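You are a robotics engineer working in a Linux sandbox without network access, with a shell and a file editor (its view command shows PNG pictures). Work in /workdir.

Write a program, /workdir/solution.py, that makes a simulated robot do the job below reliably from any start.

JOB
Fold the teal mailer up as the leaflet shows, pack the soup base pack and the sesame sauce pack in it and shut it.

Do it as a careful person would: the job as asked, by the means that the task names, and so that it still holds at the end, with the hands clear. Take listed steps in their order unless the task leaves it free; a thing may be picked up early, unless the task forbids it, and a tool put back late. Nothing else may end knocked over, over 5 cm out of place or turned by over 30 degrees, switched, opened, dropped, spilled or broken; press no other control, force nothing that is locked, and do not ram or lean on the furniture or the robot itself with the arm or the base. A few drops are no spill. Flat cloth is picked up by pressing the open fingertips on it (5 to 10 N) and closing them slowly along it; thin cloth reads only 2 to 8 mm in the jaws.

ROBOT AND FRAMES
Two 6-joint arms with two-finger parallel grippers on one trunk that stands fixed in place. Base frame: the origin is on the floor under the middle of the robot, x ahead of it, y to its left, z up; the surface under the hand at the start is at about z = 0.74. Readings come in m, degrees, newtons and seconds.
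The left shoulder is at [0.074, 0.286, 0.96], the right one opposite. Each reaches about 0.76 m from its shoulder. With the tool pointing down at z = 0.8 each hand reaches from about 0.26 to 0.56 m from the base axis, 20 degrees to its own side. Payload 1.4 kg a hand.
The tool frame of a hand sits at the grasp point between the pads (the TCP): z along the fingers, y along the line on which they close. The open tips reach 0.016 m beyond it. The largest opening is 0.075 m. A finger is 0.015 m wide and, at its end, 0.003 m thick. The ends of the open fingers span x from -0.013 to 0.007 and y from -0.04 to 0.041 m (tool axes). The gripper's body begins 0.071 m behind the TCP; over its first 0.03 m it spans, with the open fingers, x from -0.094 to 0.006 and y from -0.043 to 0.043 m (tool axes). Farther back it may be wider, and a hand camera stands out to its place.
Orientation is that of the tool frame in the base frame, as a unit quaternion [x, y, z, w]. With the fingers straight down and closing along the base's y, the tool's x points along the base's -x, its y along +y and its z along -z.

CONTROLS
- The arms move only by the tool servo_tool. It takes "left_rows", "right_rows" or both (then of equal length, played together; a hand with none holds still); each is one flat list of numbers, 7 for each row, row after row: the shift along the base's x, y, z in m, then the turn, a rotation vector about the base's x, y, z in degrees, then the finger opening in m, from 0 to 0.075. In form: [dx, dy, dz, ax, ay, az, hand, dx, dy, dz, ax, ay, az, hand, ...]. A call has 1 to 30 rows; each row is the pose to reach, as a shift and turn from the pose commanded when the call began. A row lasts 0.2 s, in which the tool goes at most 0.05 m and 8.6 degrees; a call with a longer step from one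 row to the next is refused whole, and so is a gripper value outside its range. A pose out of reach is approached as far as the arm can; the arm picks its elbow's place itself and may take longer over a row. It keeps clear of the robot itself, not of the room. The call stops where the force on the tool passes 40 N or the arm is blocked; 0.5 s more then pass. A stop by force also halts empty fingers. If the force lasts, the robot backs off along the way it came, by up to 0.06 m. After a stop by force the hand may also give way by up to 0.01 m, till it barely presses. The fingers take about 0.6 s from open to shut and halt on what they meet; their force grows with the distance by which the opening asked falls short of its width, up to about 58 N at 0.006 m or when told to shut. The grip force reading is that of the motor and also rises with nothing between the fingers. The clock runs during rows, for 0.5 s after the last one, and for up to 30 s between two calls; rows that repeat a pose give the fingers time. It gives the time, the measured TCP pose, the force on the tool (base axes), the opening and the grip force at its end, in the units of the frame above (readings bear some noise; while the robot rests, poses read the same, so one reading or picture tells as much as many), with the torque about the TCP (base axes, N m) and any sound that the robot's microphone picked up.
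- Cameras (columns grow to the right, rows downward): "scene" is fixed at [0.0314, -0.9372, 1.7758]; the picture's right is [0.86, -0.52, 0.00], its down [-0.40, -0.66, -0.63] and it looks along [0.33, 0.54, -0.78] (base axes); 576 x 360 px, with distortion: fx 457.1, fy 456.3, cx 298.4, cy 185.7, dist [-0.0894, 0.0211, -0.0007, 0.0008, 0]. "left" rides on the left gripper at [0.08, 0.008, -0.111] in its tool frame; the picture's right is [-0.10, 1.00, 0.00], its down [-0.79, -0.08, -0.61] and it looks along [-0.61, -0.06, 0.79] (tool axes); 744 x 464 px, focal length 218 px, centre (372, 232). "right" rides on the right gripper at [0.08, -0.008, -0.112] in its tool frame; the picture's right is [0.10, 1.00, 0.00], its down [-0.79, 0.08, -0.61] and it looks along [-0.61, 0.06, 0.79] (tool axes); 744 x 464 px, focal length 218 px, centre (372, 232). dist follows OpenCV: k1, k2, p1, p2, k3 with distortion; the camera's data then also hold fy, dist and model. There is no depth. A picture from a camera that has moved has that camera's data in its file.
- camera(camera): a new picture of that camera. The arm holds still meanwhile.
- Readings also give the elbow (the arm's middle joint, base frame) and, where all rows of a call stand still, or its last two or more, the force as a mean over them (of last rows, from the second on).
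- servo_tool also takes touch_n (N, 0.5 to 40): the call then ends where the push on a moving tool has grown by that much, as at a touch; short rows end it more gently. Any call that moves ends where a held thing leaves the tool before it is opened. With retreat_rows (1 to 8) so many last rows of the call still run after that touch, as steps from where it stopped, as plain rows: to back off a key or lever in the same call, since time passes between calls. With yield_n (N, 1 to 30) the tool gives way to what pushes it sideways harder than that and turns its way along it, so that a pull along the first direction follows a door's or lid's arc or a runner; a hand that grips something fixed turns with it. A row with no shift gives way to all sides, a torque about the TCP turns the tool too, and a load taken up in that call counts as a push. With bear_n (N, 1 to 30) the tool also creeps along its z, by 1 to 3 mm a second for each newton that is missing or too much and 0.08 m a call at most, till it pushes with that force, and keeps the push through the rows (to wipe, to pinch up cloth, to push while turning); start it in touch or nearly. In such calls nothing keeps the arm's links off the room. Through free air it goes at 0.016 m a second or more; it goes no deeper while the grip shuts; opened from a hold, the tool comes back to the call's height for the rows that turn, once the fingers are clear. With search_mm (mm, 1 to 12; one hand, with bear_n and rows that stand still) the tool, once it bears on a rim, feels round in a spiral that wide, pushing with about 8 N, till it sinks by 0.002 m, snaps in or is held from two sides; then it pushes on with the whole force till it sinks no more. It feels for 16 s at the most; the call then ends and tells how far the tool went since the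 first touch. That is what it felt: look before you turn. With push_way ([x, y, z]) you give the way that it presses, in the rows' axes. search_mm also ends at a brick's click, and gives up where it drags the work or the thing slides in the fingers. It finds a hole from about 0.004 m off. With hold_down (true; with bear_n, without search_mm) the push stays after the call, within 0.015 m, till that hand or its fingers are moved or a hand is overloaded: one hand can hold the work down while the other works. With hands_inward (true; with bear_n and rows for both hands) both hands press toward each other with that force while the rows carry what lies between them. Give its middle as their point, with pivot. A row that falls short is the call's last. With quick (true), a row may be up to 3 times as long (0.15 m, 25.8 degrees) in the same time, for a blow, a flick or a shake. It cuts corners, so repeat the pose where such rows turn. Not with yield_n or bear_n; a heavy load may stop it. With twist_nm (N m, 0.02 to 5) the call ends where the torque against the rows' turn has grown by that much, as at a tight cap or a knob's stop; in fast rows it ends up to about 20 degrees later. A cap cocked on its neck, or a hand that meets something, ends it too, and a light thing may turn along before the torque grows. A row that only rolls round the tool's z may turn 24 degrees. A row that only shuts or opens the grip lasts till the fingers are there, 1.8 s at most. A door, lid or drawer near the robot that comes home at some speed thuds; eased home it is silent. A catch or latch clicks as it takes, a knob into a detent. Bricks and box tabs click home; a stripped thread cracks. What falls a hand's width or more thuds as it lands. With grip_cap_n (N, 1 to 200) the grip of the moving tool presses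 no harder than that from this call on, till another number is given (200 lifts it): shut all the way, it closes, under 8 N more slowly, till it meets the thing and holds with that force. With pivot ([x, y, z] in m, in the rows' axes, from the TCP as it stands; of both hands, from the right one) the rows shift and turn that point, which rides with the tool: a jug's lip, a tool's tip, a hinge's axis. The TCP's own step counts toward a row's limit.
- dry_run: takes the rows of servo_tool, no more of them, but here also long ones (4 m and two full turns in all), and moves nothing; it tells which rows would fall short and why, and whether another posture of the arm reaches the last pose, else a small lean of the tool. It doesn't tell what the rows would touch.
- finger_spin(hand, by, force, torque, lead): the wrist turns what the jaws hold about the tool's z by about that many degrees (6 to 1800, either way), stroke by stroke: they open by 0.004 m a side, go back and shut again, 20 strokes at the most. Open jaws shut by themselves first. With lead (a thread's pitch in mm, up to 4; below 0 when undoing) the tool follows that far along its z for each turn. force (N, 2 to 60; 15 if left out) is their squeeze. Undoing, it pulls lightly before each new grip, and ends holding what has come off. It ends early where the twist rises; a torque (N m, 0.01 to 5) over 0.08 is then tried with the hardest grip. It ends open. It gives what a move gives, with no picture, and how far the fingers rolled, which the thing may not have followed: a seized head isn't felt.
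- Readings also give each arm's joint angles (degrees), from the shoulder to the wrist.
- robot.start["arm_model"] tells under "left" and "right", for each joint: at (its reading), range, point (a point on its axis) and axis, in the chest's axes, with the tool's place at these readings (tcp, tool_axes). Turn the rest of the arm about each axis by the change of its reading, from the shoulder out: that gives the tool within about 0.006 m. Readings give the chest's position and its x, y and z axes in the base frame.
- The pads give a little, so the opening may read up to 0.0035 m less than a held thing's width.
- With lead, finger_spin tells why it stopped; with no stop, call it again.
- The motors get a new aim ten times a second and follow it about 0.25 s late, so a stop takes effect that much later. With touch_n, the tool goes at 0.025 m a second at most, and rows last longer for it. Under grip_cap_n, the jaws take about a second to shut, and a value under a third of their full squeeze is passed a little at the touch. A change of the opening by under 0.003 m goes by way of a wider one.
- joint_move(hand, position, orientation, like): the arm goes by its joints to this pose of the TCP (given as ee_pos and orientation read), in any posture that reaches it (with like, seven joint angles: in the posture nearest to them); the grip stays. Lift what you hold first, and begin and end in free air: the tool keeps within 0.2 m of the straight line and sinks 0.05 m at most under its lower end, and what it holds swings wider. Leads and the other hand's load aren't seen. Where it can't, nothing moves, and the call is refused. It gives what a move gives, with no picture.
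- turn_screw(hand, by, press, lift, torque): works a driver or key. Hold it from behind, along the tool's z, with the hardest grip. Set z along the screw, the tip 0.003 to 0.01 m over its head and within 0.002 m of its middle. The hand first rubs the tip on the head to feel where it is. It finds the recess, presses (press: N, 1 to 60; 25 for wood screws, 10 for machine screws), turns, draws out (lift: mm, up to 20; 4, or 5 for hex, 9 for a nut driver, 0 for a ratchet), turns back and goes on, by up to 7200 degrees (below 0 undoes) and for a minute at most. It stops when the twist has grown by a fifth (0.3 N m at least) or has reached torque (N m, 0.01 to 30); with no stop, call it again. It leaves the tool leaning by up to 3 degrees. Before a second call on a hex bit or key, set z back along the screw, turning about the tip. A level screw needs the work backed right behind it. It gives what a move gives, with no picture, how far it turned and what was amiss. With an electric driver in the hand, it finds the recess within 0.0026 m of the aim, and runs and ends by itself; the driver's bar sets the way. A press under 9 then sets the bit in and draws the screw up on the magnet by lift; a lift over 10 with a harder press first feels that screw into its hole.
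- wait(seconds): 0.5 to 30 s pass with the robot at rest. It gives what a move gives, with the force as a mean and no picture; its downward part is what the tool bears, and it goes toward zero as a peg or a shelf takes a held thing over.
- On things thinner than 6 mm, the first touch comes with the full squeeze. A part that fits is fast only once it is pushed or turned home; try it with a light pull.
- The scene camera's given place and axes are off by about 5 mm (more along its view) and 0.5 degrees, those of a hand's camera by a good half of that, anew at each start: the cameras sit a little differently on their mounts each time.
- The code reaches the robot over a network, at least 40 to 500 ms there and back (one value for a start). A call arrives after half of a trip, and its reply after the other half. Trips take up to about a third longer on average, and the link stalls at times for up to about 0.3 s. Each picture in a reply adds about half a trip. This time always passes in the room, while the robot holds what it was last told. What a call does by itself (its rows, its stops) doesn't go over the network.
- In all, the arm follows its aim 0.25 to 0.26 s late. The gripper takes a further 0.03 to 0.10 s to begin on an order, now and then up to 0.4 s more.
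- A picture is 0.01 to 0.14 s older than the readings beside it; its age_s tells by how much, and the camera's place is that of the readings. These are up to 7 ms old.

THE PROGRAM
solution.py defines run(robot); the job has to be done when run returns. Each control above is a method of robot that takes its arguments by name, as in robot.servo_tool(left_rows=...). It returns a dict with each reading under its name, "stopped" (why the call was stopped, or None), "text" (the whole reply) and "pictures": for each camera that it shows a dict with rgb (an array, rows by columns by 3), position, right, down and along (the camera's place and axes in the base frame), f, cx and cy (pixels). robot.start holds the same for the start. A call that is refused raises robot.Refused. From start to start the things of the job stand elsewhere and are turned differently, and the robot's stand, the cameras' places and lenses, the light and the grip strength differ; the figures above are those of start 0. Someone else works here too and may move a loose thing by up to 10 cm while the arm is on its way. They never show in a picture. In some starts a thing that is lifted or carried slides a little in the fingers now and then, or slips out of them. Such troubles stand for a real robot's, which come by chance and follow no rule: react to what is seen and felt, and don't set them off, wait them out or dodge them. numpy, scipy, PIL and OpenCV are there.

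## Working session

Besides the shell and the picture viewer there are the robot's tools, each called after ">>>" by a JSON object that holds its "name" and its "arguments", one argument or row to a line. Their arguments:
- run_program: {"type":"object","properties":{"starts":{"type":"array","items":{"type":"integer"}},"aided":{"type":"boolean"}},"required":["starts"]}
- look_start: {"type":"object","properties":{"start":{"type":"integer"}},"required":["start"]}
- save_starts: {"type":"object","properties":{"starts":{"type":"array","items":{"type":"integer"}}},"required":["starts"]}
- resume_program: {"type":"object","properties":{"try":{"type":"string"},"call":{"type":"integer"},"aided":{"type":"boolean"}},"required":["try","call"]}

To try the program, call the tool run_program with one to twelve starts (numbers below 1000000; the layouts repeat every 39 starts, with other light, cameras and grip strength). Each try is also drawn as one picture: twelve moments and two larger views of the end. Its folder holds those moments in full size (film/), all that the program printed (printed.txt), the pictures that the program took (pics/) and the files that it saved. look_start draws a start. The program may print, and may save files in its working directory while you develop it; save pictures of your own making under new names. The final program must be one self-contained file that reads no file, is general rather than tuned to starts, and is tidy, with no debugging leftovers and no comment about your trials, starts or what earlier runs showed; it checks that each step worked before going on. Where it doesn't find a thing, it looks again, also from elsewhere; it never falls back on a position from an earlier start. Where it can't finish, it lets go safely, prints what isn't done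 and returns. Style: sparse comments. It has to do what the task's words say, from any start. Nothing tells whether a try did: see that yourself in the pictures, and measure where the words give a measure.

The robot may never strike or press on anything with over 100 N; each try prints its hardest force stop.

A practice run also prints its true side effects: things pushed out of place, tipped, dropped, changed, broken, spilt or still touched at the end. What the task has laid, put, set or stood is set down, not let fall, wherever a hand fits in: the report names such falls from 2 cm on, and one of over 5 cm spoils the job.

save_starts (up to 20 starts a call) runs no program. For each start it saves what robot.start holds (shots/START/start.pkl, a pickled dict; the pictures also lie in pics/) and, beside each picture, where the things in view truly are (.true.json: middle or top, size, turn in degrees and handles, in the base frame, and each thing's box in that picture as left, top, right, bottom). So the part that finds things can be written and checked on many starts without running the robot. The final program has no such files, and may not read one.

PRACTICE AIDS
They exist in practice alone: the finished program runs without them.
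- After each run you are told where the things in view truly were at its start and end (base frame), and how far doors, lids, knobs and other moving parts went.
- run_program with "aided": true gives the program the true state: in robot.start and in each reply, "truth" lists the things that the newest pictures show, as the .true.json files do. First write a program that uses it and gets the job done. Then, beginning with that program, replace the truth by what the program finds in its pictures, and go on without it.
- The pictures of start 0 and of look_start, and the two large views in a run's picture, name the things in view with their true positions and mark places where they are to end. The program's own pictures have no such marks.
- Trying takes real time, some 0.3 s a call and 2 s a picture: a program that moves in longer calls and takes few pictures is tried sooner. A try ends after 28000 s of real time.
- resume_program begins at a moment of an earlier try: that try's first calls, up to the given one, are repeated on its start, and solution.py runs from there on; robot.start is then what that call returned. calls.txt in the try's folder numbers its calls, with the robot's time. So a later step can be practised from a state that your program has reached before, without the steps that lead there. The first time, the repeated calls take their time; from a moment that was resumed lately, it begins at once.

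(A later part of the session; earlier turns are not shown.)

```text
truly, parts that move: teal mailer front wall turns from 90 (shut) to 0 (open) degrees: 0 at the start, 0 to 144 on the way, 91.3 at the end; teal mailer left front ear turns from 90 (shut) to 0 (open) degrees: -0 at the start, -17 to 148.1 on the way, 89.5 at the end; teal mailer right front ear turns from 90 (shut) to 0 (open) degrees: -0 at the start, -17 to 147.1 on the way, 89.5 at the end; teal mailer left outer wall turns from 90 (shut) to 0 (open) degrees: -0 at the start, -0.8 to 90.4 on the way, 89.6 at the end; teal mailer right outer wall turns from 90 (shut) to 0 (open) degrees: -0 at the start, -0 to 90.4 on the way, 89.6 at the end; teal mailer back wall turns from 90 (shut) to 0 (open) degrees: -0 at the start, -0 to 91.3 on the way, 91.3 at the end; teal mailer left wall top turns from 90 (shut) to 0 (open) degrees: -0 at the start, -0.5 to 97.8 on the way, 80.1 at the end; teal mailer right wall top turns from 90 (shut) to 0 (open) degrees: -0 at the start, -0.1 to 98 on the way, 80.7 at the end

start 46: the program ran to its end; ended at 1222 s after 532 calls; force stops 0; side effects: none; picture: runs/076_start46/film.png
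truly, at the start (base frame, m): teal mailer middle [0.382, -0.154, 0.741], turned -61.0 degrees; soup base pack middle [0.354, 0.099, 0.748], turned -12.0 degrees; teal mailer inside top [0.386, -0.152, 0.743], turned -61.0 degrees; sesame sauce pack middle [0.517, 0.087, 0.748], turned 131.0 degrees; teal mailer front wall middle [0.311, -0.192, 0.741], turned to 0.0 degrees (shut 90.0, open 0.0); teal mailer left front ear middle [0.261, -0.097, 0.741], turned to -0.0 degrees (shut 90.0, open 0.0); teal mailer left outer wall middle [0.325, -0.05, 0.741], turned to -0.0 degrees (shut 90.0, open 0.0); teal mailer left wall top middle [0.31, -0.021, 0.741], turned to -0.0 degrees (shut 90.0, open 0.0); teal mailer left inner wall middle [0.294, 0.007, 0.741], turned to -0.0 degrees (shut 90.0, open 0.0); teal mailer right front ear middle [0.364, -0.286, 0.741], turned to -0.0 degrees (shut 90.0, open 0.0); teal mailer back wall middle [0.453, -0.115, 0.741], turned to -0.0 degrees (shut 90.0, open 0.0); teal mailer left back ear middle [0.4, -0.021, 0.741], turned to 0.0 degrees (shut 90.0, open 0.0); teal mailer right outer wall middle [0.439, -0.257, 0.741], turned to -0.0 degrees (shut 90.0, open 0.0); teal mailer right wall top middle [0.454, -0.286, 0.741], turned to -0.0 degrees (shut 90.0, open 0.0); teal mailer right back ear middle [0.503, -0.21, 0.741], turned to 0.0 degrees (shut 90.0, open 0.0); teal mailer lid middle [0.523, -0.077, 0.741], turned to -0.0 degrees (shut 90.0, open 0.0)
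truly, at the end (base frame, m): teal mailer right wall top middle [0.404, -0.115, 0.801], turned to 80.8 degrees (shut 90.0, open 0.0); teal mailer left wall top middle [0.416, 0.055, 0.801], turned to 80.3 degrees (shut 90.0, open 0.0); teal mailer right front ear middle [0.372, -0.112, 0.772], turned to 89.4 degrees (shut 90.0, open 0.0); teal mailer left front ear middle [0.383, 0.057, 0.772], turned to 89.4 degrees (shut 90.0, open 0.0); teal mailer right lid wing middle [0.406, -0.107, 0.777], turned to 89.9 degrees (shut 90.0, open 0.0); teal mailer right outer wall middle [0.404, -0.118, 0.771], turned to 89.6 degrees (shut 90.0, open 0.0); teal mailer right inner wall middle [0.405, -0.111, 0.773], turned to 98.4 degrees (shut 90.0, open 0.0); teal mailer left lid wing middle [0.416, 0.048, 0.777], turned to 89.0 degrees (shut 90.0, open 0.0); teal mailer left inner wall middle [0.415, 0.052, 0.773], turned to 98.9 degrees (shut 90.0, open 0.0); teal mailer left outer wall middle [0.416, 0.059, 0.771], turned to 89.6 degrees (shut 90.0, open 0.0); teal mailer lid middle [0.41, -0.03, 0.798], turned to 91.4 degrees (shut 90.0, open 0.0); teal mailer front wall middle [0.355, -0.026, 0.77], turned to 82.8 degrees (shut 90.0, open 0.0); teal mailer tuck flap middle [0.361, -0.026, 0.77], turned to 88.0 degrees (shut 90.0, open 0.0); teal mailer back wall middle [0.461, -0.033, 0.771], turned to 91.3 degrees (shut 90.0, open 0.0); leaflet middle [0.769, -0.088, 0.873], turned -94.0 degrees
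truly, parts that move: teal mailer front wall turns from 90 (shut) to 0 (open) degrees: 0 at the start, 0 to 142.1 on the way, 82.8 at the end; teal mailer left front ear turns from 90 (shut) to 0 (open) degrees: -0 at the start, -11.7 to 145.4 on the way, 89.4 at the end; teal mailer left outer wall turns from 90 (shut) to 0 (open) degrees: -0 at the start, -0.2 to 90.4 on the way, 89.6 at the end; teal mailer left wall top turns from 90 (shut) to 0 (open) degrees: -0 at the start, -0.7 to 96.3 on the way, 80.3 at the end; teal mailer left inner wall turns from 90 (shut) to 0 (open) degrees: -0 at the start, -0.3 to 108.9 on the way, 98.9 at the end; teal mailer right front ear turns from 90 (shut) to 0 (open) degrees: -0 at the start, -11.7 to 148.3 on the way, 89.4 at the end; teal mailer back wall turns from 90 (shut) to 0 (open) degrees: -0 at the start, -0 to 91.3 on the way, 91.3 at the end; teal mailer left back ear turns from 90 (shut) to 0 (open) degrees: 0 at the start, -4.2 to 140.5 on the way, 89.5 at the end

start 49: the program ran to its end; ended at 1174 s after 525 calls; force stops 0; side effects: none; picture: runs/076_start49/film.png
truly, at the start (base frame, m): teal mailer middle [0.392, -0.19, 0.741], turned -85.0 degrees; soup base pack middle [0.37, 0.127, 0.748], turned 166.0 degrees; teal mailer inside top [0.396, -0.19, 0.743], turned -85.0 degrees; sesame sauce pack middle [0.542, 0.1, 0.748], turned -86.0 degrees; teal mailer front wall middle [0.312, -0.197, 0.741], turned to 0.0 degrees (shut 90.0, open 0.0); teal mailer right front ear middle [0.322, -0.304, 0.741], turned to -0.0 degrees (shut 90.0, open 0.0); teal mailer right outer wall middle [0.402, -0.308, 0.741], turned to -0.0 degrees (shut 90.0, open 0.0); teal mailer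 right wall top middle [0.404, -0.341, 0.741], turned to -0.0 degrees (shut 90.0, open 0.0); teal mailer left front ear middle [0.304, -0.09, 0.741], turned to -0.0 degrees (shut 90.0, open 0.0); teal mailer right inner wall middle [0.407, -0.373, 0.741], turned to -0.0 degrees (shut 90.0, open 0.0); teal mailer back wall middle [0.473, -0.184, 0.741], turned to -0.0 degrees (shut 90.0, open 0.0); teal mailer right back ear middle [0.48, -0.291, 0.741], turned to 0.0 degrees (shut 90.0, open 0.0); teal mailer left outer wall middle [0.383, -0.073, 0.741], turned to -0.0 degrees (shut 90.0, open 0.0); teal mailer left wall top middle [0.38, -0.04, 0.741], turned to -0.0 degrees (shut 90.0, open 0.0); teal mailer left back ear middle [0.463, -0.077, 0.741], turned to 0.0 degrees (shut 90.0, open 0.0); teal mailer left inner wall middle [0.377, -0.008, 0.741], turned to -0.0 degrees (shut 90.0, open 0.0)
truly, at the end (base frame, m): teal mailer right wall top middle [0.398, -0.132, 0.801], turned to 80.8 degrees (shut 90.0, open 0.0); teal mailer left wall top middle [0.407, 0.038, 0.801], turned to 82.0 degrees (shut 90.0, open 0.0); teal mailer left front ear middle [0.375, 0.039, 0.772], turned to 89.4 degrees (shut 90.0, open 0.0); teal mailer right front ear middle [0.366, -0.131, 0.772], turned to 89.4 degrees (shut 90.0, open 0.0); teal mailer right lid wing middle [0.399, -0.125, 0.777], turned to 89.2 degrees (shut 90.0, open 0.0); teal mailer left lid wing middle [0.408, 0.03, 0.777], turned to 89.0 degrees (shut 90.0, open 0.0); teal mailer right inner wall middle [0.398, -0.129, 0.773], turned to 98.4 degrees (shut 90.0, open 0.0); teal mailer right outer wall middle [0.398, -0.136, 0.771], turned to 89.6 degrees (shut 90.0, open 0.0); teal mailer left inner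 wall middle [0.407, 0.034, 0.773], turned to 97.2 degrees (shut 90.0, open 0.0); teal mailer left outer wall middle [0.407, 0.041, 0.771], turned to 89.6 degrees (shut 90.0, open 0.0); teal mailer lid middle [0.403, -0.047, 0.798], turned to 91.4 degrees (shut 90.0, open 0.0); teal mailer front wall middle [0.348, -0.045, 0.771], turned to 83.8 degrees (shut 90.0, open 0.0); teal mailer tuck flap middle [0.354, -0.045, 0.77], turned to 88.1 degrees (shut 90.0, open 0.0); teal mailer back wall middle [0.453, -0.05, 0.771], turned to 91.3 degrees (shut 90.0, open 0.0); leaflet middle [0.763, -0.206, 0.873], turned -101.0 degrees
truly, parts that move: teal mailer front wall turns from 90 (shut) to 0 (open) degrees: 0 at the start, 0 to 141 on the way, 83.8 at the end; teal mailer right front ear turns from 90 (shut) to 0 (open) degrees: -0 at the start, -9.3 to 147.1 on the way, 89.4 at the end; teal mailer right outer wall turns from 90 (shut) to 0 (open) degrees: -0 at the start, -0 to 90.4 on the way, 89.6 at the end; teal mailer right wall top turns from 90 (shut) to 0 (open) degrees: -0 at the start, -0.1 to 96.2 on the way, 80.8 at the end; teal mailer left front ear turns from 90 (shut) to 0 (open) degrees: -0 at the start, -9.3 to 147.7 on the way, 89.4 at the end; teal mailer right inner wall turns from 90 (shut) to 0 (open) degrees: -0 at the start, -0 to 109.1 on the way, 98.4 at the end; teal mailer back wall turns from 90 (shut) to 0 (open) degrees: -0 at the start, -0 to 91.3 on the way, 91.3 at the end; teal mailer right back ear turns from 90 (shut) to 0 (open) degrees: 0 at the start, -1 to 147.9 on the way, 89.5 at the end

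start 51: the program ran to its end; ended at 1249 s after 585 calls; force stops 0; side effects: none; picture: runs/076_start51/film.png
truly, at the start (base frame, m): teal mailer middle [0.468, -0.219, 0.741], turned -74.0 degrees; soup base pack middle [0.399, 0.071, 0.748], turned 52.0 degrees; teal mailer inside top [0.472, -0.218, 0.743], turned -74.0 degrees; sesame sauce pack middle [0.53, 0.032, 0.748], turned -111.0 degrees; teal mailer front wall middle [0.391, -0.241, 0.741], turned to 0.0 degrees (shut 90.0, open 0.0); teal mailer left front ear middle [0.363, -0.137, 0.741], turned to -0.0 degrees (shut 90.0, open 0.0); teal mailer right front ear middle [0.421, -0.344, 0.741], turned to -0.0 degrees (shut 90.0, open 0.0); teal mailer left outer wall middle [0.436, -0.105, 0.741], turned to -0.0 degrees (shut 90.0, open 0.0); teal mailer left wall top middle [0.427, -0.074, 0.741], turned to -0.0 degrees (shut 90.0, open 0.0); teal mailer right outer wall middle [0.5, -0.333, 0.741], turned to -0.0 degrees (shut 90.0, open 0.0); teal mailer left inner wall middle [0.419, -0.043, 0.741], turned to -0.0 degrees (shut 90.0, open 0.0); teal mailer right wall top middle [0.509, -0.364, 0.741], turned to -0.0 degrees (shut 90.0, open 0.0); teal mailer back wall middle [0.546, -0.197, 0.741], turned to -0.0 degrees (shut 90.0, open 0.0); teal mailer left back ear middle [0.516, -0.094, 0.741], turned to 0.0 degrees (shut 90.0, open 0.0); teal mailer right inner wall middle [0.518, -0.395, 0.741], turned to -0.0 degrees (shut 90.0, open 0.0); teal mailer right back ear middle [0.574, -0.301, 0.741], turned to 0.0 degrees (shut 90.0, open 0.0)
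truly, at the end (base frame, m): teal mailer middle [0.501, 0.025, 0.741], turned -86.0 degrees; soup base pack middle [0.495, 0.03, 0.751], turned 93.0 degrees; sesame sauce pack middle [0.495, 0.025, 0.768], turned -87.0 degrees; teal mailer tuck flap middle [0.45, 0.022, 0.843], turned to 74.0 degrees (shut 90.0, open 0.0); teal mailer left lid wing middle [0.493, 0.102, 0.812], turned to 88.6 degrees (shut 90.0, open 0.0); teal mailer left wall top middle [0.495, 0.11, 0.801], turned to 81.1 degrees (shut 90.0, open 0.0); teal mailer right lid wing middle [0.503, -0.053, 0.812], turned to 88.1 degrees (shut 90.0, open 0.0); teal mailer right wall top middle [0.506, -0.06, 0.801], turned to 79.7 degrees (shut 90.0, open 0.0); teal mailer lid middle [0.511, 0.026, 0.83], turned to 52.9 degrees (shut 90.0, open 0.0); teal mailer left outer wall middle [0.495, 0.113, 0.771], turned to 89.6 degrees (shut 90.0, open 0.0); teal mailer front wall middle [0.45, 0.022, 0.771], turned to 91.3 degrees (shut 90.0, open 0.0); teal mailer right outer wall middle [0.506, -0.063, 0.771], turned to 89.6 degrees (shut 90.0, open 0.0); teal mailer back wall middle [0.552, 0.028, 0.771], turned to 91.2 degrees (shut 90.0, open 0.0)
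truly, parts that move: teal mailer front wall turns from 90 (shut) to 0 (open) degrees: 0 at the start, 0 to 140.8 on the way, 91.3 at the end; teal mailer left front ear turns from 90 (shut) to 0 (open) degrees: -0 at the start, -8.9 to 145.4 on the way, 89.5 at the end; teal mailer right front ear turns from 90 (shut) to 0 (open) degrees: -0 at the start, -8.9 to 146.2 on the way, 89.5 at the end; teal mailer left outer wall turns from 90 (shut) to 0 (open) degrees: -0 at the start, -0 to 90.4 on the way, 89.6 at the end; teal mailer left wall top turns from 90 (shut) to 0 (open) degrees: -0 at the start, -0.2 to 95.3 on the way, 81.1 at the end; teal mailer right outer wall turns from 90 (shut) to 0 (open) degrees: -0 at the start, -0 to 90.4 on the way, 89.6 at the end; teal mailer left inner wall turns from 90 (shut) to 0 (open) degrees: -0 at the start, -0 to 108.7 on the way, 98.1 at the end; teal mailer right wall top turns from 90 (shut) to 0 (open) degrees: -0 at the start, -0.1 to 96.4 on the way, 79.7 at the end

start 52: the program ran to its end; ended at 1377 s after 548 calls; force stops 0; side effects: none; picture: runs/076_start52/film.png
truly, at the start (base frame, m): teal mailer middle [0.366, -0.113, 0.741], turned -151.0 degrees; soup base pack middle [0.4, 0.123, 0.748], turned 175.0 degrees; teal mailer inside top [0.368, -0.117, 0.743], turned -151.0 degrees; sesame sauce pack middle [0.522, 0.113, 0.748], turned -169.0 degrees; teal mailer back wall middle [0.405, -0.184, 0.741], turned to -0.0 degrees (shut 90.0, open 0.0); teal mailer right back ear middle [0.31, -0.235, 0.741], turned to 0.0 degrees (shut 90.0, open 0.0); teal mailer right outer wall middle [0.262, -0.17, 0.741], turned to -0.0 degrees (shut 90.0, open 0.0); teal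 mailer lid middle [0.443, -0.254, 0.741], turned to -0.0 degrees (shut 90.0, open 0.0); teal mailer right lid wing middle [0.356, -0.301, 0.741], turned to 0.0 degrees (shut 90.0, open 0.0); teal mailer right wall top middle [0.233, -0.186, 0.741], turned to -0.0 degrees (shut 90.0, open 0.0); teal mailer front wall middle [0.327, -0.042, 0.741], turned to 0.0 degrees (shut 90.0, open 0.0); teal mailer right inner wall middle [0.205, -0.201, 0.741], turned to -0.0 degrees (shut 90.0, open 0.0); teal mailer right front ear middle [0.233, -0.095, 0.741], turned to -0.0 degrees (shut 90.0, open 0.0); teal mailer left back ear middle [0.498, -0.131, 0.741], turned to 0.0 degrees (shut 90.0, open 0.0); teal mailer left outer wall middle [0.469, -0.057, 0.741], turned to -0.0 degrees (shut 90.0, open 0.0); teal mailer left lid wing middle [0.529, -0.207, 0.741], turned to 0.0 degrees (shut 90.0, open 0.0)
truly, at the end (base frame, m): teal mailer middle [0.502, -0.016, 0.741], turned -79.0 degrees; soup base pack middle [0.503, -0.019, 0.751], turned -79.0 degrees; teal mailer inside top [0.506, -0.015, 0.743], turned -79.0 degrees; sesame sauce pack middle [0.499, -0.019, 0.768], turned -78.0 degrees; teal mailer tuck flap middle [0.468, -0.023, 0.867], turned to 72.5 degrees (shut 90.0, open 0.0); teal mailer left lid wing middle [0.491, 0.061, 0.825], turned to 87.7 degrees (shut 90.0, open 0.0); teal mailer left wall top middle [0.486, 0.067, 0.801], turned to 80.0 degrees (shut 90.0, open 0.0); teal mailer right lid wing middle [0.522, -0.092, 0.825], turned to 87.8 degrees (shut 90.0, open 0.0); teal mailer left front ear middle [0.454, 0.061, 0.772], turned to 89.4 degrees (shut 90.0, open 0.0); teal mailer right wall top middle [0.519, -0.1, 0.801], turned to 80.8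 degrees (shut 90.0, open 0.0); teal mailer lid middle [0.523, -0.012, 0.839], turned to 40.8 degrees (shut 90.0, open 0.0); teal mailer left outer wall middle [0.485, 0.071, 0.771], turned to 89.6 degrees (shut 90.0, open 0.0); teal mailer left inner wall middle [0.486, 0.064, 0.773], turned to 99.2 degrees (shut 90.0, open 0.0); teal mailer right front ear middle [0.488, -0.106, 0.772], turned to 89.4 degrees (shut 90.0, open 0.0); teal mailer front wall middle [0.449, -0.027, 0.771], turned to 83.7 degrees (shut 90.0, open 0.0); teal mailer right inner wall middle [0.518, -0.096, 0.773], turned to 98.4 degrees (shut 90.0, open 0.0)
truly, parts that move: teal mailer back wall turns from 90 (shut) to 0 (open) degrees: -0 at the start, -0.1 to 91.3 on the way, 89.1 at the end; teal mailer right back ear turns from 90 (shut) to 0 (open) degrees: 0 at the start, -1.1 to 143.2 on the way, 89.4 at the end; teal mailer right outer wall turns from 90 (shut) to 0 (open) degrees: -0 at the start, -0 to 90.4 on the way, 89.6 at the end; teal mailer lid turns from 90 (shut) to 0 (open) degrees: -0 at the start, -3 to 76.3 on the way, 40.8 at the end; teal mailer right lid wing turns from 90 (shut) to 0 (open) degrees: 0 at the start, -0.1 to 154.2 on the way, 87.8 at the end; teal mailer right wall top turns from 90 (shut) to 0 (open) degrees: -0 at the start, -0 to 95.4 on the way, 80.8 at the end; teal mailer front wall turns from 90 (shut) to 0 (open) degrees: 0 at the start, 0 to 141.3 on the way, 83.7 at the end; teal mailer right inner wall turns from 90 (shut) to 0 (open) degrees: -0 at the start, -0 to 108.1 on the way, 98.4 at the end

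start 55: the program ran to its end; ended at 249 s after 148 calls; force stops 0; side effects: none; picture: runs/076_start55/film.png
truly, at the start (base frame, m): teal mailer middle [0.427, -0.272, 0.741], turned -100.0 degrees; soup base pack middle [0.379, -0.044, 0.748], turned 74.0 degrees; teal mailer inside top [0.431, -0.272, 0.743], turned -100.0 degrees; sesame sauce pack middle [0.536, -0.043, 0.748], turned -96.0 degrees; teal mailer right front ear middle [0.33, -0.364, 0.741], turned to -0.0 degrees (shut 90.0, open 0.0); teal mailer right outer wall middle [0.407, -0.388, 0.741], turned to -0.0 degrees (shut 90.0, open 0.0); teal mailer right wall top middle [0.401, -0.42, 0.741], turned to -0.0 degrees (shut 90.0, open 0.0); teal mailer right inner wall middle [0.396, -0.452, 0.741], turned to -0.0 degrees (shut 90.0, open 0.0); teal mailer front wall middle [0.347, -0.258, 0.741], turned to 0.0 degrees (shut 90.0, open 0.0); teal mailer right back ear middle [0.487, -0.391, 0.741], turned to 0.0 degrees (shut 90.0, open 0.0); teal mailer back wall middle [0.507, -0.285, 0.741], turned to -0.0 degrees (shut 90.0, open 0.0); teal mailer left front ear middle [0.366, -0.152, 0.741], turned to -0.0 degrees (shut 90.0, open 0.0); teal mailer left outer wall middle [0.446, -0.155, 0.741], turned to -0.0 degrees (shut 90.0, open 0.0); teal mailer right lid wing middle [0.569, -0.395, 0.741], turned to 0.0 degrees (shut 90.0, open 0.0); teal mailer lid middle [0.585, -0.298, 0.741], turned to -0.0 degrees (shut 90.0, open 0.0); teal mailer left back ear middle [0.523, -0.179, 0.741], turned to 0.0 degrees (shut 90.0, open 0.0)
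truly, at the end (base frame, m): teal mailer middle [0.427, -0.272, 0.741], turned -100.0 degrees; soup base pack middle [0.38, -0.591, 0.748], turned -41.0 degrees; teal mailer inside top [0.431, -0.272, 0.743], turned -100.0 degrees; sesame sauce pack middle [0.536, -0.043, 0.748], turned -96.0 degrees; teal mailer left inner wall middle [0.457, -0.091, 0.741], turned to -0.0 degrees (shut 90.0, open 0.0); teal mailer left wall top middle [0.452, -0.123, 0.741], turned to -0.0 degrees (shut 90.0, open 0.0); teal mailer left back ear middle [0.523, -0.179, 0.741], turned to 0.0 degrees (shut 90.0, open 0.0); teal mailer left outer wall middle [0.446, -0.155, 0.741], turned to -0.0 degrees (shut 90.0, open 0.0); teal mailer left lid wing middle [0.601, -0.201, 0.741], turned to 0.0 degrees (shut 90.0, open 0.0); teal mailer left front ear middle [0.366, -0.152, 0.741], turned to -0.0 degrees (shut 90.0, open 0.0); teal mailer back wall middle [0.507, -0.285, 0.741], turned to -0.0 degrees (shut 90.0, open 0.0); teal mailer lid middle [0.585, -0.298, 0.741], turned to -0.0 degrees (shut 90.0, open 0.0); teal mailer front wall middle [0.347, -0.258, 0.741], turned to 0.0 degrees (shut 90.0, open 0.0); teal mailer tuck flap middle [0.659, -0.311, 0.741], turned to -0.0 degrees (shut 90.0, open 0.0); leaflet middle [0.815, -0.2, 0.873], turned -90.0 degrees; teal mailer right back ear middle [0.487, -0.391, 0.741], turned to 0.0 degrees (shut 90.0, open 0.0)
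truly, parts that move: teal mailer right front ear turns from 90 (shut) to 0 (open) degrees: -0 at the start, -0 to -0 on the way, -0 at the end; teal mailer right outer wall turns from 90 (shut) to 0 (open) degrees: -0 at the start, -0 to -0 on the way, -0 at the end; teal mailer right wall top turns from 90 (shut) to 0 (open) degrees: -0 at the start, -0 to -0 on the way, -0 at the end; teal mailer right inner wall turns from 90 (shut) to 0 (open) degrees: -0 at the start, -0 to -0 on the way, -0 at the end; teal mailer front wall turns from 90 (shut) to 0 (open) degrees: 0 at the start, 0 to 0 on the way, 0 at the end; teal mailer right back ear turns from 90 (shut) to 0 (open) degrees: 0 at the start, 0 to 0 on the way, 0 at the end; teal mailer back wall turns from 90 (shut) to 0 (open) degrees: -0 at the start, -0 to -0 on the way, -0 at the end; teal mailer left front ear turns from 90 (shut) to 0 (open) degrees: -0 at the start, -0 to -0 on the way, -0 at the end

start 57: the program ran to its end; ended at 1088 s after 513 calls; force stops 0; side effects: none; picture: runs/076_start57/film.png
truly, at the start (base frame, m): teal mailer middle [0.424, -0.147, 0.741], turned -123.0 degrees; soup base pack middle [0.387, 0.079, 0.748], turned 155.0 degrees; teal mailer inside top [0.428, -0.149, 0.743], turned -123.0 degrees; sesame sauce pack middle [0.545, 0.097, 0.748], turned -138.0 degrees; teal mailer right front ear middle [0.299, -0.193, 0.741], turned to -0.0 degrees (shut 90.0, open 0.0); teal mailer right outer wall middle [0.36, -0.245, 0.741], turned to -0.0 degrees (shut 90.0, open 0.0); teal mailer right wall top middle [0.342, -0.273, 0.741], turned to -0.0 degrees (shut 90.0, open 0.0); teal mailer right inner wall middle [0.324, -0.3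, 0.741], turned to -0.0 degrees (shut 90.0, open 0.0); teal mailer front wall middle [0.357, -0.102, 0.741], turned to 0.0 degrees (shut 90.0, open 0.0); teal mailer right back ear middle [0.432, -0.28, 0.741], turned to 0.0 degrees (shut 90.0, open 0.0); teal mailer back wall middle [0.492, -0.191, 0.741], turned to -0.0 degrees (shut 90.0, open 0.0); teal mailer right lid wing middle [0.505, -0.317, 0.741], turned to 0.0 degrees (shut 90.0, open 0.0); teal mailer left front ear middle [0.417, -0.013, 0.741], turned to -0.0 degrees (shut 90.0, open 0.0); teal mailer left outer wall middle [0.489, -0.048, 0.741], turned to -0.0 degrees (shut 90.0, open 0.0); teal mailer lid middle [0.559, -0.235, 0.741], turned to -0.0 degrees (shut 90.0, open 0.0); teal mailer left back ear middle [0.55, -0.1, 0.741], turned to 0.0 degrees (shut 90.0, open 0.0)
truly, at the end (base frame, m): teal mailer middle [0.41, -0.057, 0.741], turned -99.0 degrees; teal mailer right wall top middle [0.398, -0.141, 0.801], turned to 80.9 degrees (shut 90.0, open 0.0); teal mailer left wall top middle [0.423, 0.027, 0.801], turned to 81.4 degrees (shut 90.0, open 0.0); teal mailer left front ear middle [0.391, 0.032, 0.772], turned to 89.4 degrees (shut 90.0, open 0.0); teal mailer right front ear middle [0.365, -0.137, 0.772], turned to 89.4 degrees (shut 90.0, open 0.0); teal mailer right lid wing middle [0.4, -0.133, 0.777], turned to 90.5 degrees (shut 90.0, open 0.0); teal mailer right outer wall middle [0.397, -0.145, 0.771], turned to 89.6 degrees (shut 90.0, open 0.0); teal mailer right inner wall middle [0.398, -0.138, 0.773], turned to 98.3 degrees (shut 90.0, open 0.0); teal mailer left lid wing middle [0.423, 0.019, 0.777], turned to 89.5 degrees (shut 90.0, open 0.0); teal mailer left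 inner wall middle [0.422, 0.023, 0.773], turned to 97.8 degrees (shut 90.0, open 0.0); teal mailer left outer wall middle [0.423, 0.03, 0.771], turned to 89.6 degrees (shut 90.0, open 0.0); teal mailer lid middle [0.411, -0.057, 0.798], turned to 91.4 degrees (shut 90.0, open 0.0); teal mailer front wall middle [0.356, -0.049, 0.77], turned to 82.6 degrees (shut 90.0, open 0.0); teal mailer tuck flap middle [0.362, -0.05, 0.77], turned to 88.0 degrees (shut 90.0, open 0.0); teal mailer back wall middle [0.461, -0.065, 0.771], turned to 91.3 degrees (shut 90.0, open 0.0); leaflet middle [0.752, -0.115, 0.873], turned -81.0 degrees
truly, parts that move: teal mailer right front ear turns from 90 (shut) to 0 (open) degrees: -0 at the start, -12.1 to 149 on the way, 89.4 at the end; teal mailer right outer wall turns from 90 (shut) to 0 (open) degrees: -0 at the start, -0 to 90.4 on the way, 89.6 at the end; teal mailer right wall top turns from 90 (shut) to 0 (open) degrees: -0 at the start, -0 to 97.7 on the way, 80.9 at the end; teal mailer right inner wall turns from 90 (shut) to 0 (open) degrees: -0 at the start, -0 to 108.6 on the way, 98.3 at the end; teal mailer front wall turns from 90 (shut) to 0 (open) degrees: 0 at the start, 0 to 142.3 on the way, 82.6 at the end; teal mailer right back ear turns from 90 (shut) to 0 (open) degrees: 0 at the start, -1 to 141.1 on the way, 89.5 at the end; teal mailer back wall turns from 90 (shut) to 0 (open) degrees: -0 at the start, -0 to 91.3 on the way, 91.3 at the end; teal mailer right lid wing turns from 90 (shut) to 0 (open) degrees: 0 at the start, 0 to 153.3 on the way, 90.5 at the end

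start 58: the program ran to its end; ended at 1244 s after 522 calls; force stops 0; side effects: none; picture: runs/076_start58/film.png
truly, at the start (base frame, m): teal mailer middle [0.492, -0.311, 0.741], turned -108.0 degrees; soup base pack middle [0.402, -0.041, 0.748], turned 55.0 degrees; teal mailer inside top [0.495, -0.312, 0.743], turned -108.0 degrees; sesame sauce pack middle [0.688, 0.005, 0.748], turned -2.0 degrees; teal mailer right front ear middle [0.383, -0.389, 0.741], turned to -0.0 degrees (shut 90.0, open 0.0); teal mailer front wall middle [0.415, -0.287, 0.741], turned to 0.0 degrees (shut 90.0, open 0.0); teal mailer right outer wall middle [0.456, -0.424, 0.741], turned to -0.0 degrees (shut 90.0, open 0.0); teal mailer right wall top middle [0.446, -0.455, 0.741], turned to -0.0 degrees (shut 90.0, open 0.0); teal mailer right inner wall middle [0.436, -0.485, 0.741], turned to -0.0 degrees (shut 90.0, open 0.0); teal mailer left front ear middle [0.449, -0.185, 0.741], turned to -0.0 degrees (shut 90.0, open 0.0); teal mailer right back ear middle [0.535, -0.438, 0.741], turned to 0.0 degrees (shut 90.0, open 0.0); teal mailer back wall middle [0.569, -0.336, 0.741], turned to -0.0 degrees (shut 90.0, open 0.0); teal mailer left outer wall middle [0.528, -0.199, 0.741], turned to -0.0 degrees (shut 90.0, open 0.0); teal mailer left wall top middle [0.538, -0.168, 0.741], turned to -0.0 degrees (shut 90.0, open 0.0); teal mailer left back ear middle [0.6, -0.233, 0.741], turned to 0.0 degrees (shut 90.0, open 0.0); teal mailer right lid wing middle [0.615, -0.454, 0.741], turned to 0.0 degrees (shut 90.0, open 0.0)
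truly, at the end (base frame, m): teal mailer middle [0.405, -0.034, 0.741], turned -94.0 degrees; teal mailer right wall top middle [0.399, -0.119, 0.801], turned to 81.0 degrees (shut 90.0, open 0.0); teal mailer left wall top middle [0.411, 0.051, 0.801], turned to 80.5 degrees (shut 90.0, open 0.0); teal mailer right front ear middle [0.366, -0.117, 0.772], turned to 89.7 degrees (shut 90.0, open 0.0); teal mailer right lid wing middle [0.4, -0.111, 0.777], turned to 89.0 degrees (shut 90.0, open 0.0); teal mailer left front ear middle [0.378, 0.053, 0.772], turned to 89.7 degrees (shut 90.0, open 0.0); teal mailer right outer wall middle [0.398, -0.122, 0.771], turned to 89.6 degrees (shut 90.0, open 0.0); teal mailer right inner wall middle [0.399, -0.115, 0.773], turned to 98.2 degrees (shut 90.0, open 0.0); teal mailer left lid wing middle [0.411, 0.043, 0.777], turned to 89.0 degrees (shut 90.0, open 0.0); teal mailer left inner wall middle [0.41, 0.047, 0.773], turned to 98.7 degrees (shut 90.0, open 0.0); teal mailer left outer wall middle [0.411, 0.054, 0.771], turned to 89.6 degrees (shut 90.0, open 0.0); teal mailer lid middle [0.405, -0.034, 0.798], turned to 91.4 degrees (shut 90.0, open 0.0); teal mailer front wall middle [0.349, -0.03, 0.77], turned to 82.3 degrees (shut 90.0, open 0.0); teal mailer tuck flap middle [0.356, -0.031, 0.77], turned to 88.0 degrees (shut 90.0, open 0.0); teal mailer back wall middle [0.455, -0.038, 0.771], turned to 91.3 degrees (shut 90.0, open 0.0)
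truly, parts that move: teal mailer right front ear turns from 90 (shut) to 0 (open) degrees: -0 at the start, -10 to 147.9 on the way, 89.7 at the end; teal mailer front wall turns from 90 (shut) to 0 (open) degrees: 0 at the start, -0.1 to 141.3 on the way, 82.3 at the end; teal mailer right outer wall turns from 90 (shut) to 0 (open) degrees: -0 at the start, -0 to 90.4 on the way, 89.6 at the end; teal mailer right wall top turns from 90 (shut) to 0 (open) degrees: -0 at the start, -0.1 to 96.7 on the way, 81 at the end; teal mailer right inner wall turns from 90 (shut) to 0 (open) degrees: -0 at the start, -0 to 104.6 on the way, 98.2 at the end; teal mailer left front ear turns from 90 (shut) to 0 (open) degrees: -0 at the start, -10 to 147.4 on the way, 89.7 at the end; teal mailer right back ear turns from 90 (shut) to 0 (open) degrees: 0 at the start, -1 to 146.7 on the way, 89.5 at the end; teal mailer back wall turns from 90 (shut) to 0 (open) degrees: -0 at the start, -0 to 91.3 on the way, 91.3 at the end

start 59: the program ran to its end; ended at 1083 s after 501 calls; force stops 0; side effects: none; picture: runs/076_start59/film.png
truly, at the start (base frame, m): teal mailer middle [0.456, -0.192, 0.741], turned -11.0 degrees; soup base pack middle [0.323, 0.039, 0.748], turned 47.0 degrees; teal mailer inside top [0.457, -0.188, 0.743], turned -11.0 degrees; sesame sauce pack middle [0.508, 0.105, 0.748], turned -175.0 degrees; teal mailer left outer wall middle [0.341, -0.169, 0.741], turned to -0.0 degrees (shut 90.0, open 0.0); teal mailer left front ear middle [0.335, -0.249, 0.741], turned to -0.0 degrees (shut 90.0, open 0.0); teal mailer left wall top middle [0.308, -0.163, 0.741], turned to -0.0 degrees (shut 90.0, open 0.0); teal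 mailer left inner wall middle [0.277, -0.156, 0.741], turned to -0.0 degrees (shut 90.0, open 0.0); teal mailer left back ear middle [0.366, -0.093, 0.741], turned to 0.0 degrees (shut 90.0, open 0.0); teal mailer front wall middle [0.441, -0.271, 0.741], turned to 0.0 degrees (shut 90.0, open 0.0); teal mailer back wall middle [0.472, -0.112, 0.741], turned to -0.0 degrees (shut 90.0, open 0.0); teal mailer left lid wing middle [0.391, -0.015, 0.741], turned to 0.0 degrees (shut 90.0, open 0.0); teal mailer right front ear middle [0.546, -0.291, 0.741], turned to -0.0 degrees (shut 90.0, open 0.0); teal mailer lid middle [0.487, -0.035, 0.741], turned to -0.0 degrees (shut 90.0, open 0.0); teal mailer right outer wall middle [0.572, -0.215, 0.741], turned to -0.0 degrees (shut 90.0, open 0.0); teal mailer right back ear middle [0.577, -0.135, 0.741], turned to 0.0 degrees (shut 90.0, open 0.0)
truly, at the end (base frame, m): teal mailer left wall top middle [0.42, 0.041, 0.801], turned to 78.0 degrees (shut 90.0, open 0.0); teal mailer right wall top middle [0.408, -0.129, 0.801], turned to 79.3 degrees (shut 90.0, open 0.0); teal mailer left front ear middle [0.387, 0.044, 0.772], turned to 89.4 degrees (shut 90.0, open 0.0); teal mailer right front ear middle [0.375, -0.126, 0.772], turned to 89.4 degrees (shut 90.0, open 0.0); teal mailer left lid wing middle [0.421, 0.033, 0.777], turned to 89.0 degrees (shut 90.0, open 0.0); teal mailer left inner wall middle [0.42, 0.038, 0.773], turned to 101.1 degrees (shut 90.0, open 0.0); teal mailer right lid wing middle [0.41, -0.12, 0.777], turned to 90.7 degrees (shut 90.0, open 0.0); teal mailer left outer wall middle [0.42, 0.045, 0.771], turned to 89.6 degrees (shut 90.0, open 0.0); teal mailer right inner wall middle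 [0.408, -0.125, 0.773], turned to 99.9 degrees (shut 90.0, open 0.0); teal mailer right outer wall middle [0.408, -0.132, 0.771], turned to 89.6 degrees (shut 90.0, open 0.0); teal mailer lid middle [0.414, -0.044, 0.798], turned to 91.4 degrees (shut 90.0, open 0.0); teal mailer front wall middle [0.359, -0.04, 0.77], turned to 82.4 degrees (shut 90.0, open 0.0); teal mailer tuck flap middle [0.365, -0.04, 0.77], turned to 88.0 degrees (shut 90.0, open 0.0); teal mailer back wall middle [0.465, -0.047, 0.771], turned to 91.3 degrees (shut 90.0, open 0.0)
truly, parts that move: teal mailer left outer wall turns from 90 (shut) to 0 (open) degrees: -0 at the start, -0 to 90.4 on the way, 89.6 at the end; teal mailer left front ear turns from 90 (shut) to 0 (open) degrees: -0 at the start, -10.7 to 148.6 on the way, 89.4 at the end; teal mailer left wall top turns from 90 (shut) to 0 (open) degrees: -0 at the start, -0.3 to 90.9 on the way, 78 at the end; teal mailer left inner wall turns from 90 (shut) to 0 (open) degrees: -0 at the start, -0 to 111.5 on the way, 101.1 at the end; teal mailer left back ear turns from 90 (shut) to 0 (open) degrees: 0 at the start, -4.7 to 141.8 on the way, 89.5 at the end; teal mailer front wall turns from 90 (shut) to 0 (open) degrees: 0 at the start, -0.1 to 141.6 on the way, 82.4 at the end; teal mailer back wall turns from 90 (shut) to 0 (open) degrees: -0 at the start, -0.1 to 91.3 on the way, 91.3 at the end; teal mailer left lid wing turns from 90 (shut) to 0 (open) degrees: 0 at the start, 0 to 150.8 on the way, 89 at the end

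start 76: the program ran to its end; ended at 188 s after 137 calls; force stops 0; side effects: none; picture: runs/076_start76/film.png
truly, at the start (base frame, m): teal mailer middle [0.362, -0.13, 0.741], turned -91.0 degrees; soup base pack middle [0.248, 0.146, 0.748], turned -109.0 degrees; teal mailer inside top [0.366, -0.13, 0.743], turned -91.0 degrees; sesame sauce pack middle [0.432, 0.144, 0.748], turned -95.0 degrees; teal mailer right outer wall middle [0.36, -0.248, 0.741], turned to -0.0 degrees (shut 90.0, open 0.0); teal mailer left inner wall middle [0.365, 0.053, 0.741], turned to -0.0 degrees (shut 90.0, open 0.0); teal mailer right front ear middle [0.281, -0.236, 0.741], turned to -0.0 degrees (shut 90.0, open 0.0); teal mailer right wall top middle [0.36, -0.281, 0.741], turned to -0.0 degrees (shut 90.0, open 0.0); teal mailer left wall top middle [0.365, 0.021, 0.741], turned to -0.0 degrees (shut 90.0, open 0.0); teal mailer front wall middle [0.282, -0.129, 0.741], turned to 0.0 degrees (shut 90.0, open 0.0); teal mailer right back ear middle [0.44, -0.239, 0.741], turned to 0.0 degrees (shut 90.0, open 0.0); teal mailer right inner wall middle [0.359, -0.313, 0.741], turned to -0.0 degrees (shut 90.0, open 0.0); teal mailer left outer wall middle [0.364, -0.012, 0.741], turned to -0.0 degrees (shut 90.0, open 0.0); teal mailer back wall middle [0.443, -0.131, 0.741], turned to -0.0 degrees (shut 90.0, open 0.0); teal mailer left front ear middle [0.285, -0.021, 0.741], turned to -0.0 degrees (shut 90.0, open 0.0); teal mailer left back ear middle [0.444, -0.024, 0.741], turned to 0.0 degrees (shut 90.0, open 0.0)
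truly, at the end (base frame, m): teal mailer middle [0.362, -0.13, 0.741], turned -91.0 degrees; soup base pack middle [0.248, 0.146, 0.748], turned -109.0 degrees; teal mailer inside top [0.366, -0.13, 0.743], turned -91.0 degrees; sesame sauce pack middle [0.432, 0.144, 0.748], turned -95.0 degrees; teal mailer left inner wall middle [0.365, 0.053, 0.741], turned to -0.0 degrees (shut 90.0, open 0.0); teal mailer left front ear middle [0.285, -0.021, 0.741], turned to -0.0 degrees (shut 90.0, open 0.0); teal mailer left wall top middle [0.365, 0.021, 0.741], turned to -0.0 degrees (shut 90.0, open 0.0); teal mailer left outer wall middle [0.364, -0.012, 0.741], turned to -0.0 degrees (shut 90.0, open 0.0); teal mailer left back ear middle [0.444, -0.024, 0.741], turned to 0.0 degrees (shut 90.0, open 0.0); teal mailer front wall middle [0.282, -0.129, 0.741], turned to 0.0 degrees (shut 90.0, open 0.0); teal mailer left lid wing middle [0.525, -0.034, 0.741], turned to 0.0 degrees (shut 90.0, open 0.0); teal mailer back wall middle [0.443, -0.131, 0.741], turned to -0.0 degrees (shut 90.0, open 0.0); teal mailer right front ear middle [0.281, -0.236, 0.741], turned to -0.0 degrees (shut 90.0, open 0.0); teal mailer lid middle [0.523, -0.133, 0.741], turned to -0.0 degrees (shut 90.0, open 0.0); teal mailer right outer wall middle [0.36, -0.248, 0.741], turned to -0.0 degrees (shut 90.0, open 0.0); teal mailer right back ear middle [0.44, -0.239, 0.741], turned to 0.0 degrees (shut 90.0, open 0.0)
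truly, parts that move: teal mailer right outer wall turns from 90 (shut) to 0 (open) degrees: -0 at the start, -0 to -0 on the way, -0 at the end; teal mailer left inner wall turns from 90 (shut) to 0 (open) degrees: -0 at the start, -0 to -0 on the way, -0 at the end; teal mailer right front ear turns from 90 (shut) to 0 (open) degrees: -0 at the start, -0 to -0 on the way, -0 at the end; teal mailer right wall top turns from 90 (shut) to 0 (open) degrees: -0 at the start, -0 to -0 on the way, -0 at the end; teal mailer left wall top turns from 90 (shut) to 0 (open) degrees: -0 at the start, -0 to -0 on the way, -0 at the end; teal mailer front wall turns from 90 (shut) to 0 (open) degrees: 0 at the start, 0 to 0 on the way, 0 at the end; teal mailer right back ear turns from 90 (shut) to 0 (open) degrees: 0 at the start, 0 to 0 on the way, 0 at the end; teal mailer right inner wall turns from 90 (shut) to 0 (open) degrees: -0 at the start, -0 to -0 on the way, -0 at the end
```

```bash
cd /workdir; ./lb 76 | sed -E 's/\{[^}]*\}//g; s/  +/ /g' | cut -c1-1100; ./ll 076 55 76 | grep -v back_off | cut -c1-170 | uniq | head -50
```

```text
start40 8:calibrate 61:pick 75:pick . . . . 127:calibrate 175:front 201:drag 214:crease 229:back 243:drag 258:ears1 276:ears-1 <!! 289 ['right forearm leant on something, up to 5 N']> <!! 290 ['right forearm leant on something, up to 5 N']> 297:side1 * 326:side-1 * 356:pack_i 356:pick 378:pack_i 378:pick 398:tuck 422:wing1 451:wing-1 478:lid <!! 485 ['stopped in row 9 (right hand): held thing left tool; commanded pose is now measured one']> <DONE 496 time 1214.6 cpu 64>
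start43 8:calibrate 61:pick 76:pick . . . . 129:calibrate 177:front 209:crease 226:back 240:drag 253:ears1 271:ears-1 <!! 284 ['right forearm leant on something, up to 6 N']> <!! 285 ['right forearm leant on something, up to 5 N']> 292:side1 * 321:side-1 * 351:pack_i 351:pick 371:pack_i 371:pick 392:tuck 414:wing1 443:wing-1 472:lid <DONE 490 time 1039.0 cpu 62>
start44 8:calibrate 61:pick 77:pick 92:pick . . . 137:calibrate 185:front 210:crease [L8 (381,-26,-133) e0.5,-0.0,-0.2 fl=27 fr=80 ba=27 fe+=0(-6) fe-=0(-6) q0.82 tilt27] 225:back 239:drag 254:ears1 272:ears-1 <!! 285 ['right forearm leant on something, up to 6 N']> <!! 286 ['right forearm leant on something, up to 5 N']> 293:side1 * 322:side-1 * 350:pack_i 350:pick 370:pack_i 370:pick 390:tuck 413:wing1 439:wing-1 466:lid <FAULT lid [0. 1. 1.]> <!! 473 ['stopped in row 1 (right hand): held thing left tool; commanded pose is now measured one']> <a flap caught on rim> 484:lid 503:lid 524:lid <QUIT>
start46 8:calibrate 61:pick <pack is not between fingers> 81:pick 95:pick 110:pick . . . 155:calibrate 203:front 234:crease [L8 (370,-18,-134) e0.7,-0.3,-0.3 fl=26 fr=81 ba=26 q0.87 tilt26] 251:back 265:drag 280:ears1 298:ears-1 <!! 311 ['right forearm leant on something, up to 5 N']> <!! 312 ['right forearm leant on something, up to 4 N']> 319:side1 * 348:side-1 * 378:pack_i 378:pick 399:pack_i 399:pick 421:tuck 443:wing1 471:drag 486:wing-1 515:lid <!! 521 ['stopped in row 9 (right hand): held thing left tool; commanded pose is now measured one']> <DONE 532 time 1221.5 cpu 64>
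start49 8:calibrate 61:pick 77:pick 92:pick . . . . 146:calibrate 194:front 223:crease [L9 (366,0,-130) e-0.5,-0.3,-0.3 fl=27 fr=79 ba=27 q0.86 tilt27] 240:back 254:drag 267:ears1 285:ears-1 <!! 298 ['right forearm leant on something, up to 5 N']> <!! 299 ['right forearm leant on something, up to 5 N']> 306:side1 * 336:side-1 <FAULT tab> <tab did not click> 364:side-1 * 391:pack_i 391:pick 412:pack_i 412:pick 432:tuck 455:wing1 482:wing-1 509:lid <DONE 525 time 1173.9 cpu 66>
start51 8:calibrate 61:pick 76:pick . . . . 130:calibrate 178:front 203:drag [L9 (374,-22,-133) e0.0,-0.1,-0.2 fl=28 fr=55 ba=28 q0.88 tilt27] 217:crease 235:back 249:drag 262:ears1 280:ears-1 <!! 293 ['right forearm leant on something, up to 5 N']> 301:side1 * 330:side-1 * 361:pack_i 361:pick 381:pack_i 381:pick 402:tuck 425:wing1 453:drag 467:wing-1 494:lid <!! 501 ['stopped in row 16 (right hand): held thing left tool; commanded pose is now measured one']> <FAULT lid [-2. -1. -4.]> <a flap caught on rim> 514:lid <a flap caught on rim> 533:lid 553:drag <card is not between fingers> 569:drag <card is not between fingers> <FAILED 585 shut lid it did not work in several tries>
start52 8:calibrate 61:pick 77:pick . . 112:calibrate 160:front 199:crease [L7 (364,8,-130) e0.1,-0.9,-0.2 fl=26 fr=79 ba=26 q0.85 tilt25] 214:back 228:drag 241:ears1 259:ears-1 <!! 272 ['right forearm leant on something, up to 5 N']> <!! 273 ['right forearm leant on something, up to 5 N']> 280:side1 * 310:side-1 * 339:pack_i 339:pick 362:pack_i 362:pick 382:tuck 406:wing1 433:wing-1 462:lid <FAULT lid [ 0. -1. -1.]> <a flap caught on rim> 481:lid <a flap caught on rim> 499:lid <a flap caught on rim> 517:drag <card is not between fingers> 532:drag <card is not between fingers> <FAILED 548 shut lid it did not work in several tries>
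start55 8:calibrate 61:pick 76:pick <sesame sauce pack is not where it was> 90:pick <sesame sauce pack is not where it was> 104:pick <sesame sauce pack is not where it was> 118:pick <sesame sauce pack is not where it was> 132:pick <sesame sauce pack is not where it was> 146:pick <sesame sauce pack is not where it was> <QUIT>
start57 8:calibrate 61:pick 74:pick . . 112:calibrate 160:front 192:crease [L7 (326,-26,-137) e-1.0,-0.5,0.1 fl=26 fr=80 ba=27 q0.86 tilt26] 208:back 222:drag 236:ears1 254:ears-1 <!! 267 ['right forearm leant on something, up to 5 N']> <!! 268 ['right forearm leant on something, up to 5 N']> 275:side1 * 306:side-1 <FAULT tab> <tab did not click> 334:side-1 * 361:pack_i 361:pick 383:pack_i 383:pick 405:tuck 429:wing1 456:drag 469:wing-1 496:lid <DONE 513 time 1088.0 cpu 63>
start58 8:calibrate 61:pick 75:rake 87:pick . . . . . 149:calibrate mis44.6 197:front 231:crease 246:drag 259:back 273:drag 286:ears1 304:ears-1 <!! 317 ['right forearm leant on something, up to 5 N']> <!! 318 ['right forearm leant on something, up to 4 N']> 325:side1 * 353:side-1 * 382:pack_i 382:pick 402:pack_i 402:pick 422:tuck 446:wing1 474:wing-1 503:lid <!! 510 ['stopped in row 10 (right hand): held thing left tool; commanded pose is now measured one']> <DONE 522 time 1243.4 cpu 71>
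start59 8:calibrate mis5.5 61:pick 76:pick . . . . . . 144:calibrate mis10.4 192:front [L10 (372,-26,-133) e1.2,-0.8,0.2 fl=28 fr=60 ba=28 q0.87 tilt28] 217:crease 234:back 248:drag 263:ears1 281:ears-1 <!! 294 ['right forearm leant on something, up to 5 N']> <!! 295 ['right forearm leant on something, up to 4 N']> 302:side1 * 331:side-1 * 360:pack_i 360:pick 380:pack_i 380:pick 402:tuck 426:wing1 455:wing-1 482:lid <!! 490 ['stopped in row 9 (right hand): held thing left tool; commanded pose is now measured one']> <DONE 501 time 1082.5 cpu 66>
start76 8:calibrate 61:pick <soup base pack is not where it was> 74:pick <!! 77 ["right: row 2 (row 2: arm would meet robot's body; short by 0.017 m and 0.0 degrees)"]> <a pose was out of reach> 89:pick <!! 92 ["right: row 2 (row 2: arm would meet robot's body; short by 0.017 m and 0.0 degrees)"]> <a pose was out of reach> 104:pick <!! 107 ["right: row 2 (row 2: arm would meet robot's body; short by 0.021 m and 0.0 degrees)"]> <a pose was out of reach> 119:pick <!! 122 ["right: row 2 (row 2: arm would meet robot's body; short by 0.011 m and 0.0 degrees)"]> <a pose was out of reach> 134:pick <!! 137 ["right: row 2 (row 2: arm would meet robot's body; short by 0.017 m and 0.0 degrees)"]> <a pose was out of reach> <QUIT>
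== runs/076_start55
8 t9 calibrate  
  misfit 19 0.8 1.5
  gauge 12.0 9.4 0.9
  look0 53 (439,-262,-99) err(0.0,0.0,0.0)  q 0.93 
61 t107 pick soup  (right,0,8) {'soup': (379, -44, 8, 74, 0), 'sesa': (536, -43, 8, -96, 0)} (388-40j,76)
70 t122 put_down soup  (400-585j,-40) (right,0,8)  
76 t135 pick sesam (right,0,30) {'soup': (380, -591, 8, -41, 0), 'sesa': (536, -43, 8, -96, 0)} (539-31j,85)
  PRINT Trying to set the packs aside: the sesame sauce pack is not where it was
90 t158 pick sesam (right,0,30) {'soup': (380, -591, 8, -41, 0), 'sesa': (536, -43, 8, -96, 0)} (540-32j,84)
  PRINT Trying to set the packs aside: the sesame sauce pack is not where it was
104 t180 pick sesam (right,0,30) {'soup': (380, -591, 8, -41, 0), 'sesa': (536, -43, 8, -96, 0)} (546-35j,87)
  PRINT Trying to set the packs aside: the sesame sauce pack is not where it was
118 t201 pick sesam (right,0,30) {'soup': (380, -591, 8, -41, 0), 'sesa': (536, -43, 8, -96, 0)} (540-32j,85)
  PRINT Trying to set the packs aside: the sesame sauce pack is not where it was
132 t223 pick sesam (right,0,30) {'soup': (380, -591, 8, -41, 0), 'sesa': (536, -43, 8, -96, 0)} (546-35j,85)
  PRINT Trying to set the packs aside: the sesame sauce pack is not where it was
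146 t245 pick sesam (right,0,30) {'soup': (380, -591, 8, -41, 0), 'sesa': (536, -43, 8, -96, 0)} (540-31j,88)
  PRINT Trying to set the packs aside: the sesame sauce pack is not where it was
QUIT
== runs/076_start76
8 t6 calibrate  
  misfit 20 1.2 1.6
  gauge -17.3 -11.7 -1.9
  look0 53 (345,-142,-93) err(0.0,0.0,0.0)  q 0.97 
61 t86 pick soup  (right,0,0) {'soup': (248, 146, 8, -109, 0), 'sesa': (432, 144, 8, -95, 0)} (236+139j,69)
  PRINT Trying to set the packs aside: the soup base pack is not where it was
74 t104 pick soup  (right,0,8) {'soup': (248, 146, 8, -109, 0), 'sesa': (432, 144, 8, -95, 0)} (237+139j,69)
  !! 77 ["right hand out of reach, approached as far as the arm can: row 2 (row 2: the arm would meet the robot's body; short by 0.017 m and 0.0 degrees)"]
  PRINT Trying to set the packs aside: a pose was out of reach
89 t124 pick soup  (right,0,8) {'soup': (248, 146, 8, -109, 0), 'sesa': (432, 144, 8, -95, 0)} (238+139j,69)
  !! 92 ["right hand out of reach, approached as far as the arm can: row 2 (row 2: the arm would meet the robot's body; short by 0.017 m and 0.0 degrees)"]
  PRINT Trying to set the packs aside: a pose was out of reach
104 t143 pick soup  (right,0,8) {'soup': (248, 146, 8, -109, 0), 'sesa': (432, 144, 8, -95, 0)} (237+138j,69)
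  !! 107 ["right hand out of reach, approached as far as the arm can: row 2 (row 2: the arm would meet the robot's body; short by 0.021 m and 0.0 degrees)"]
  PRINT Trying to set the packs aside: a pose was out of reach
119 t163 pick soup  (right,0,8) {'soup': (248, 146, 8, -109, 0), 'sesa': (432, 144, 8, -95, 0)} (237+138j,69)
  !! 122 ["right hand out of reach, approached as far as the arm can: row 2 (row 2: the arm would meet the robot's body; short by 0.011 m and 0.0 degrees)"]
  PRINT Trying to set the packs aside: a pose was out of reach
134 t183 pick soup  (right,0,8) {'soup': (248, 146, 8, -109, 0), 'sesa': (432, 144, 8, -95, 0)} (238+138j,69)
  !! 137 ["right hand out of reach, approached as far as the arm can: row 2 (row 2: the arm would meet the robot's body; short by 0.017 m and 0.0 degrees)"]
  PRINT Trying to set the packs aside: a pose was out of reach
QUIT
```

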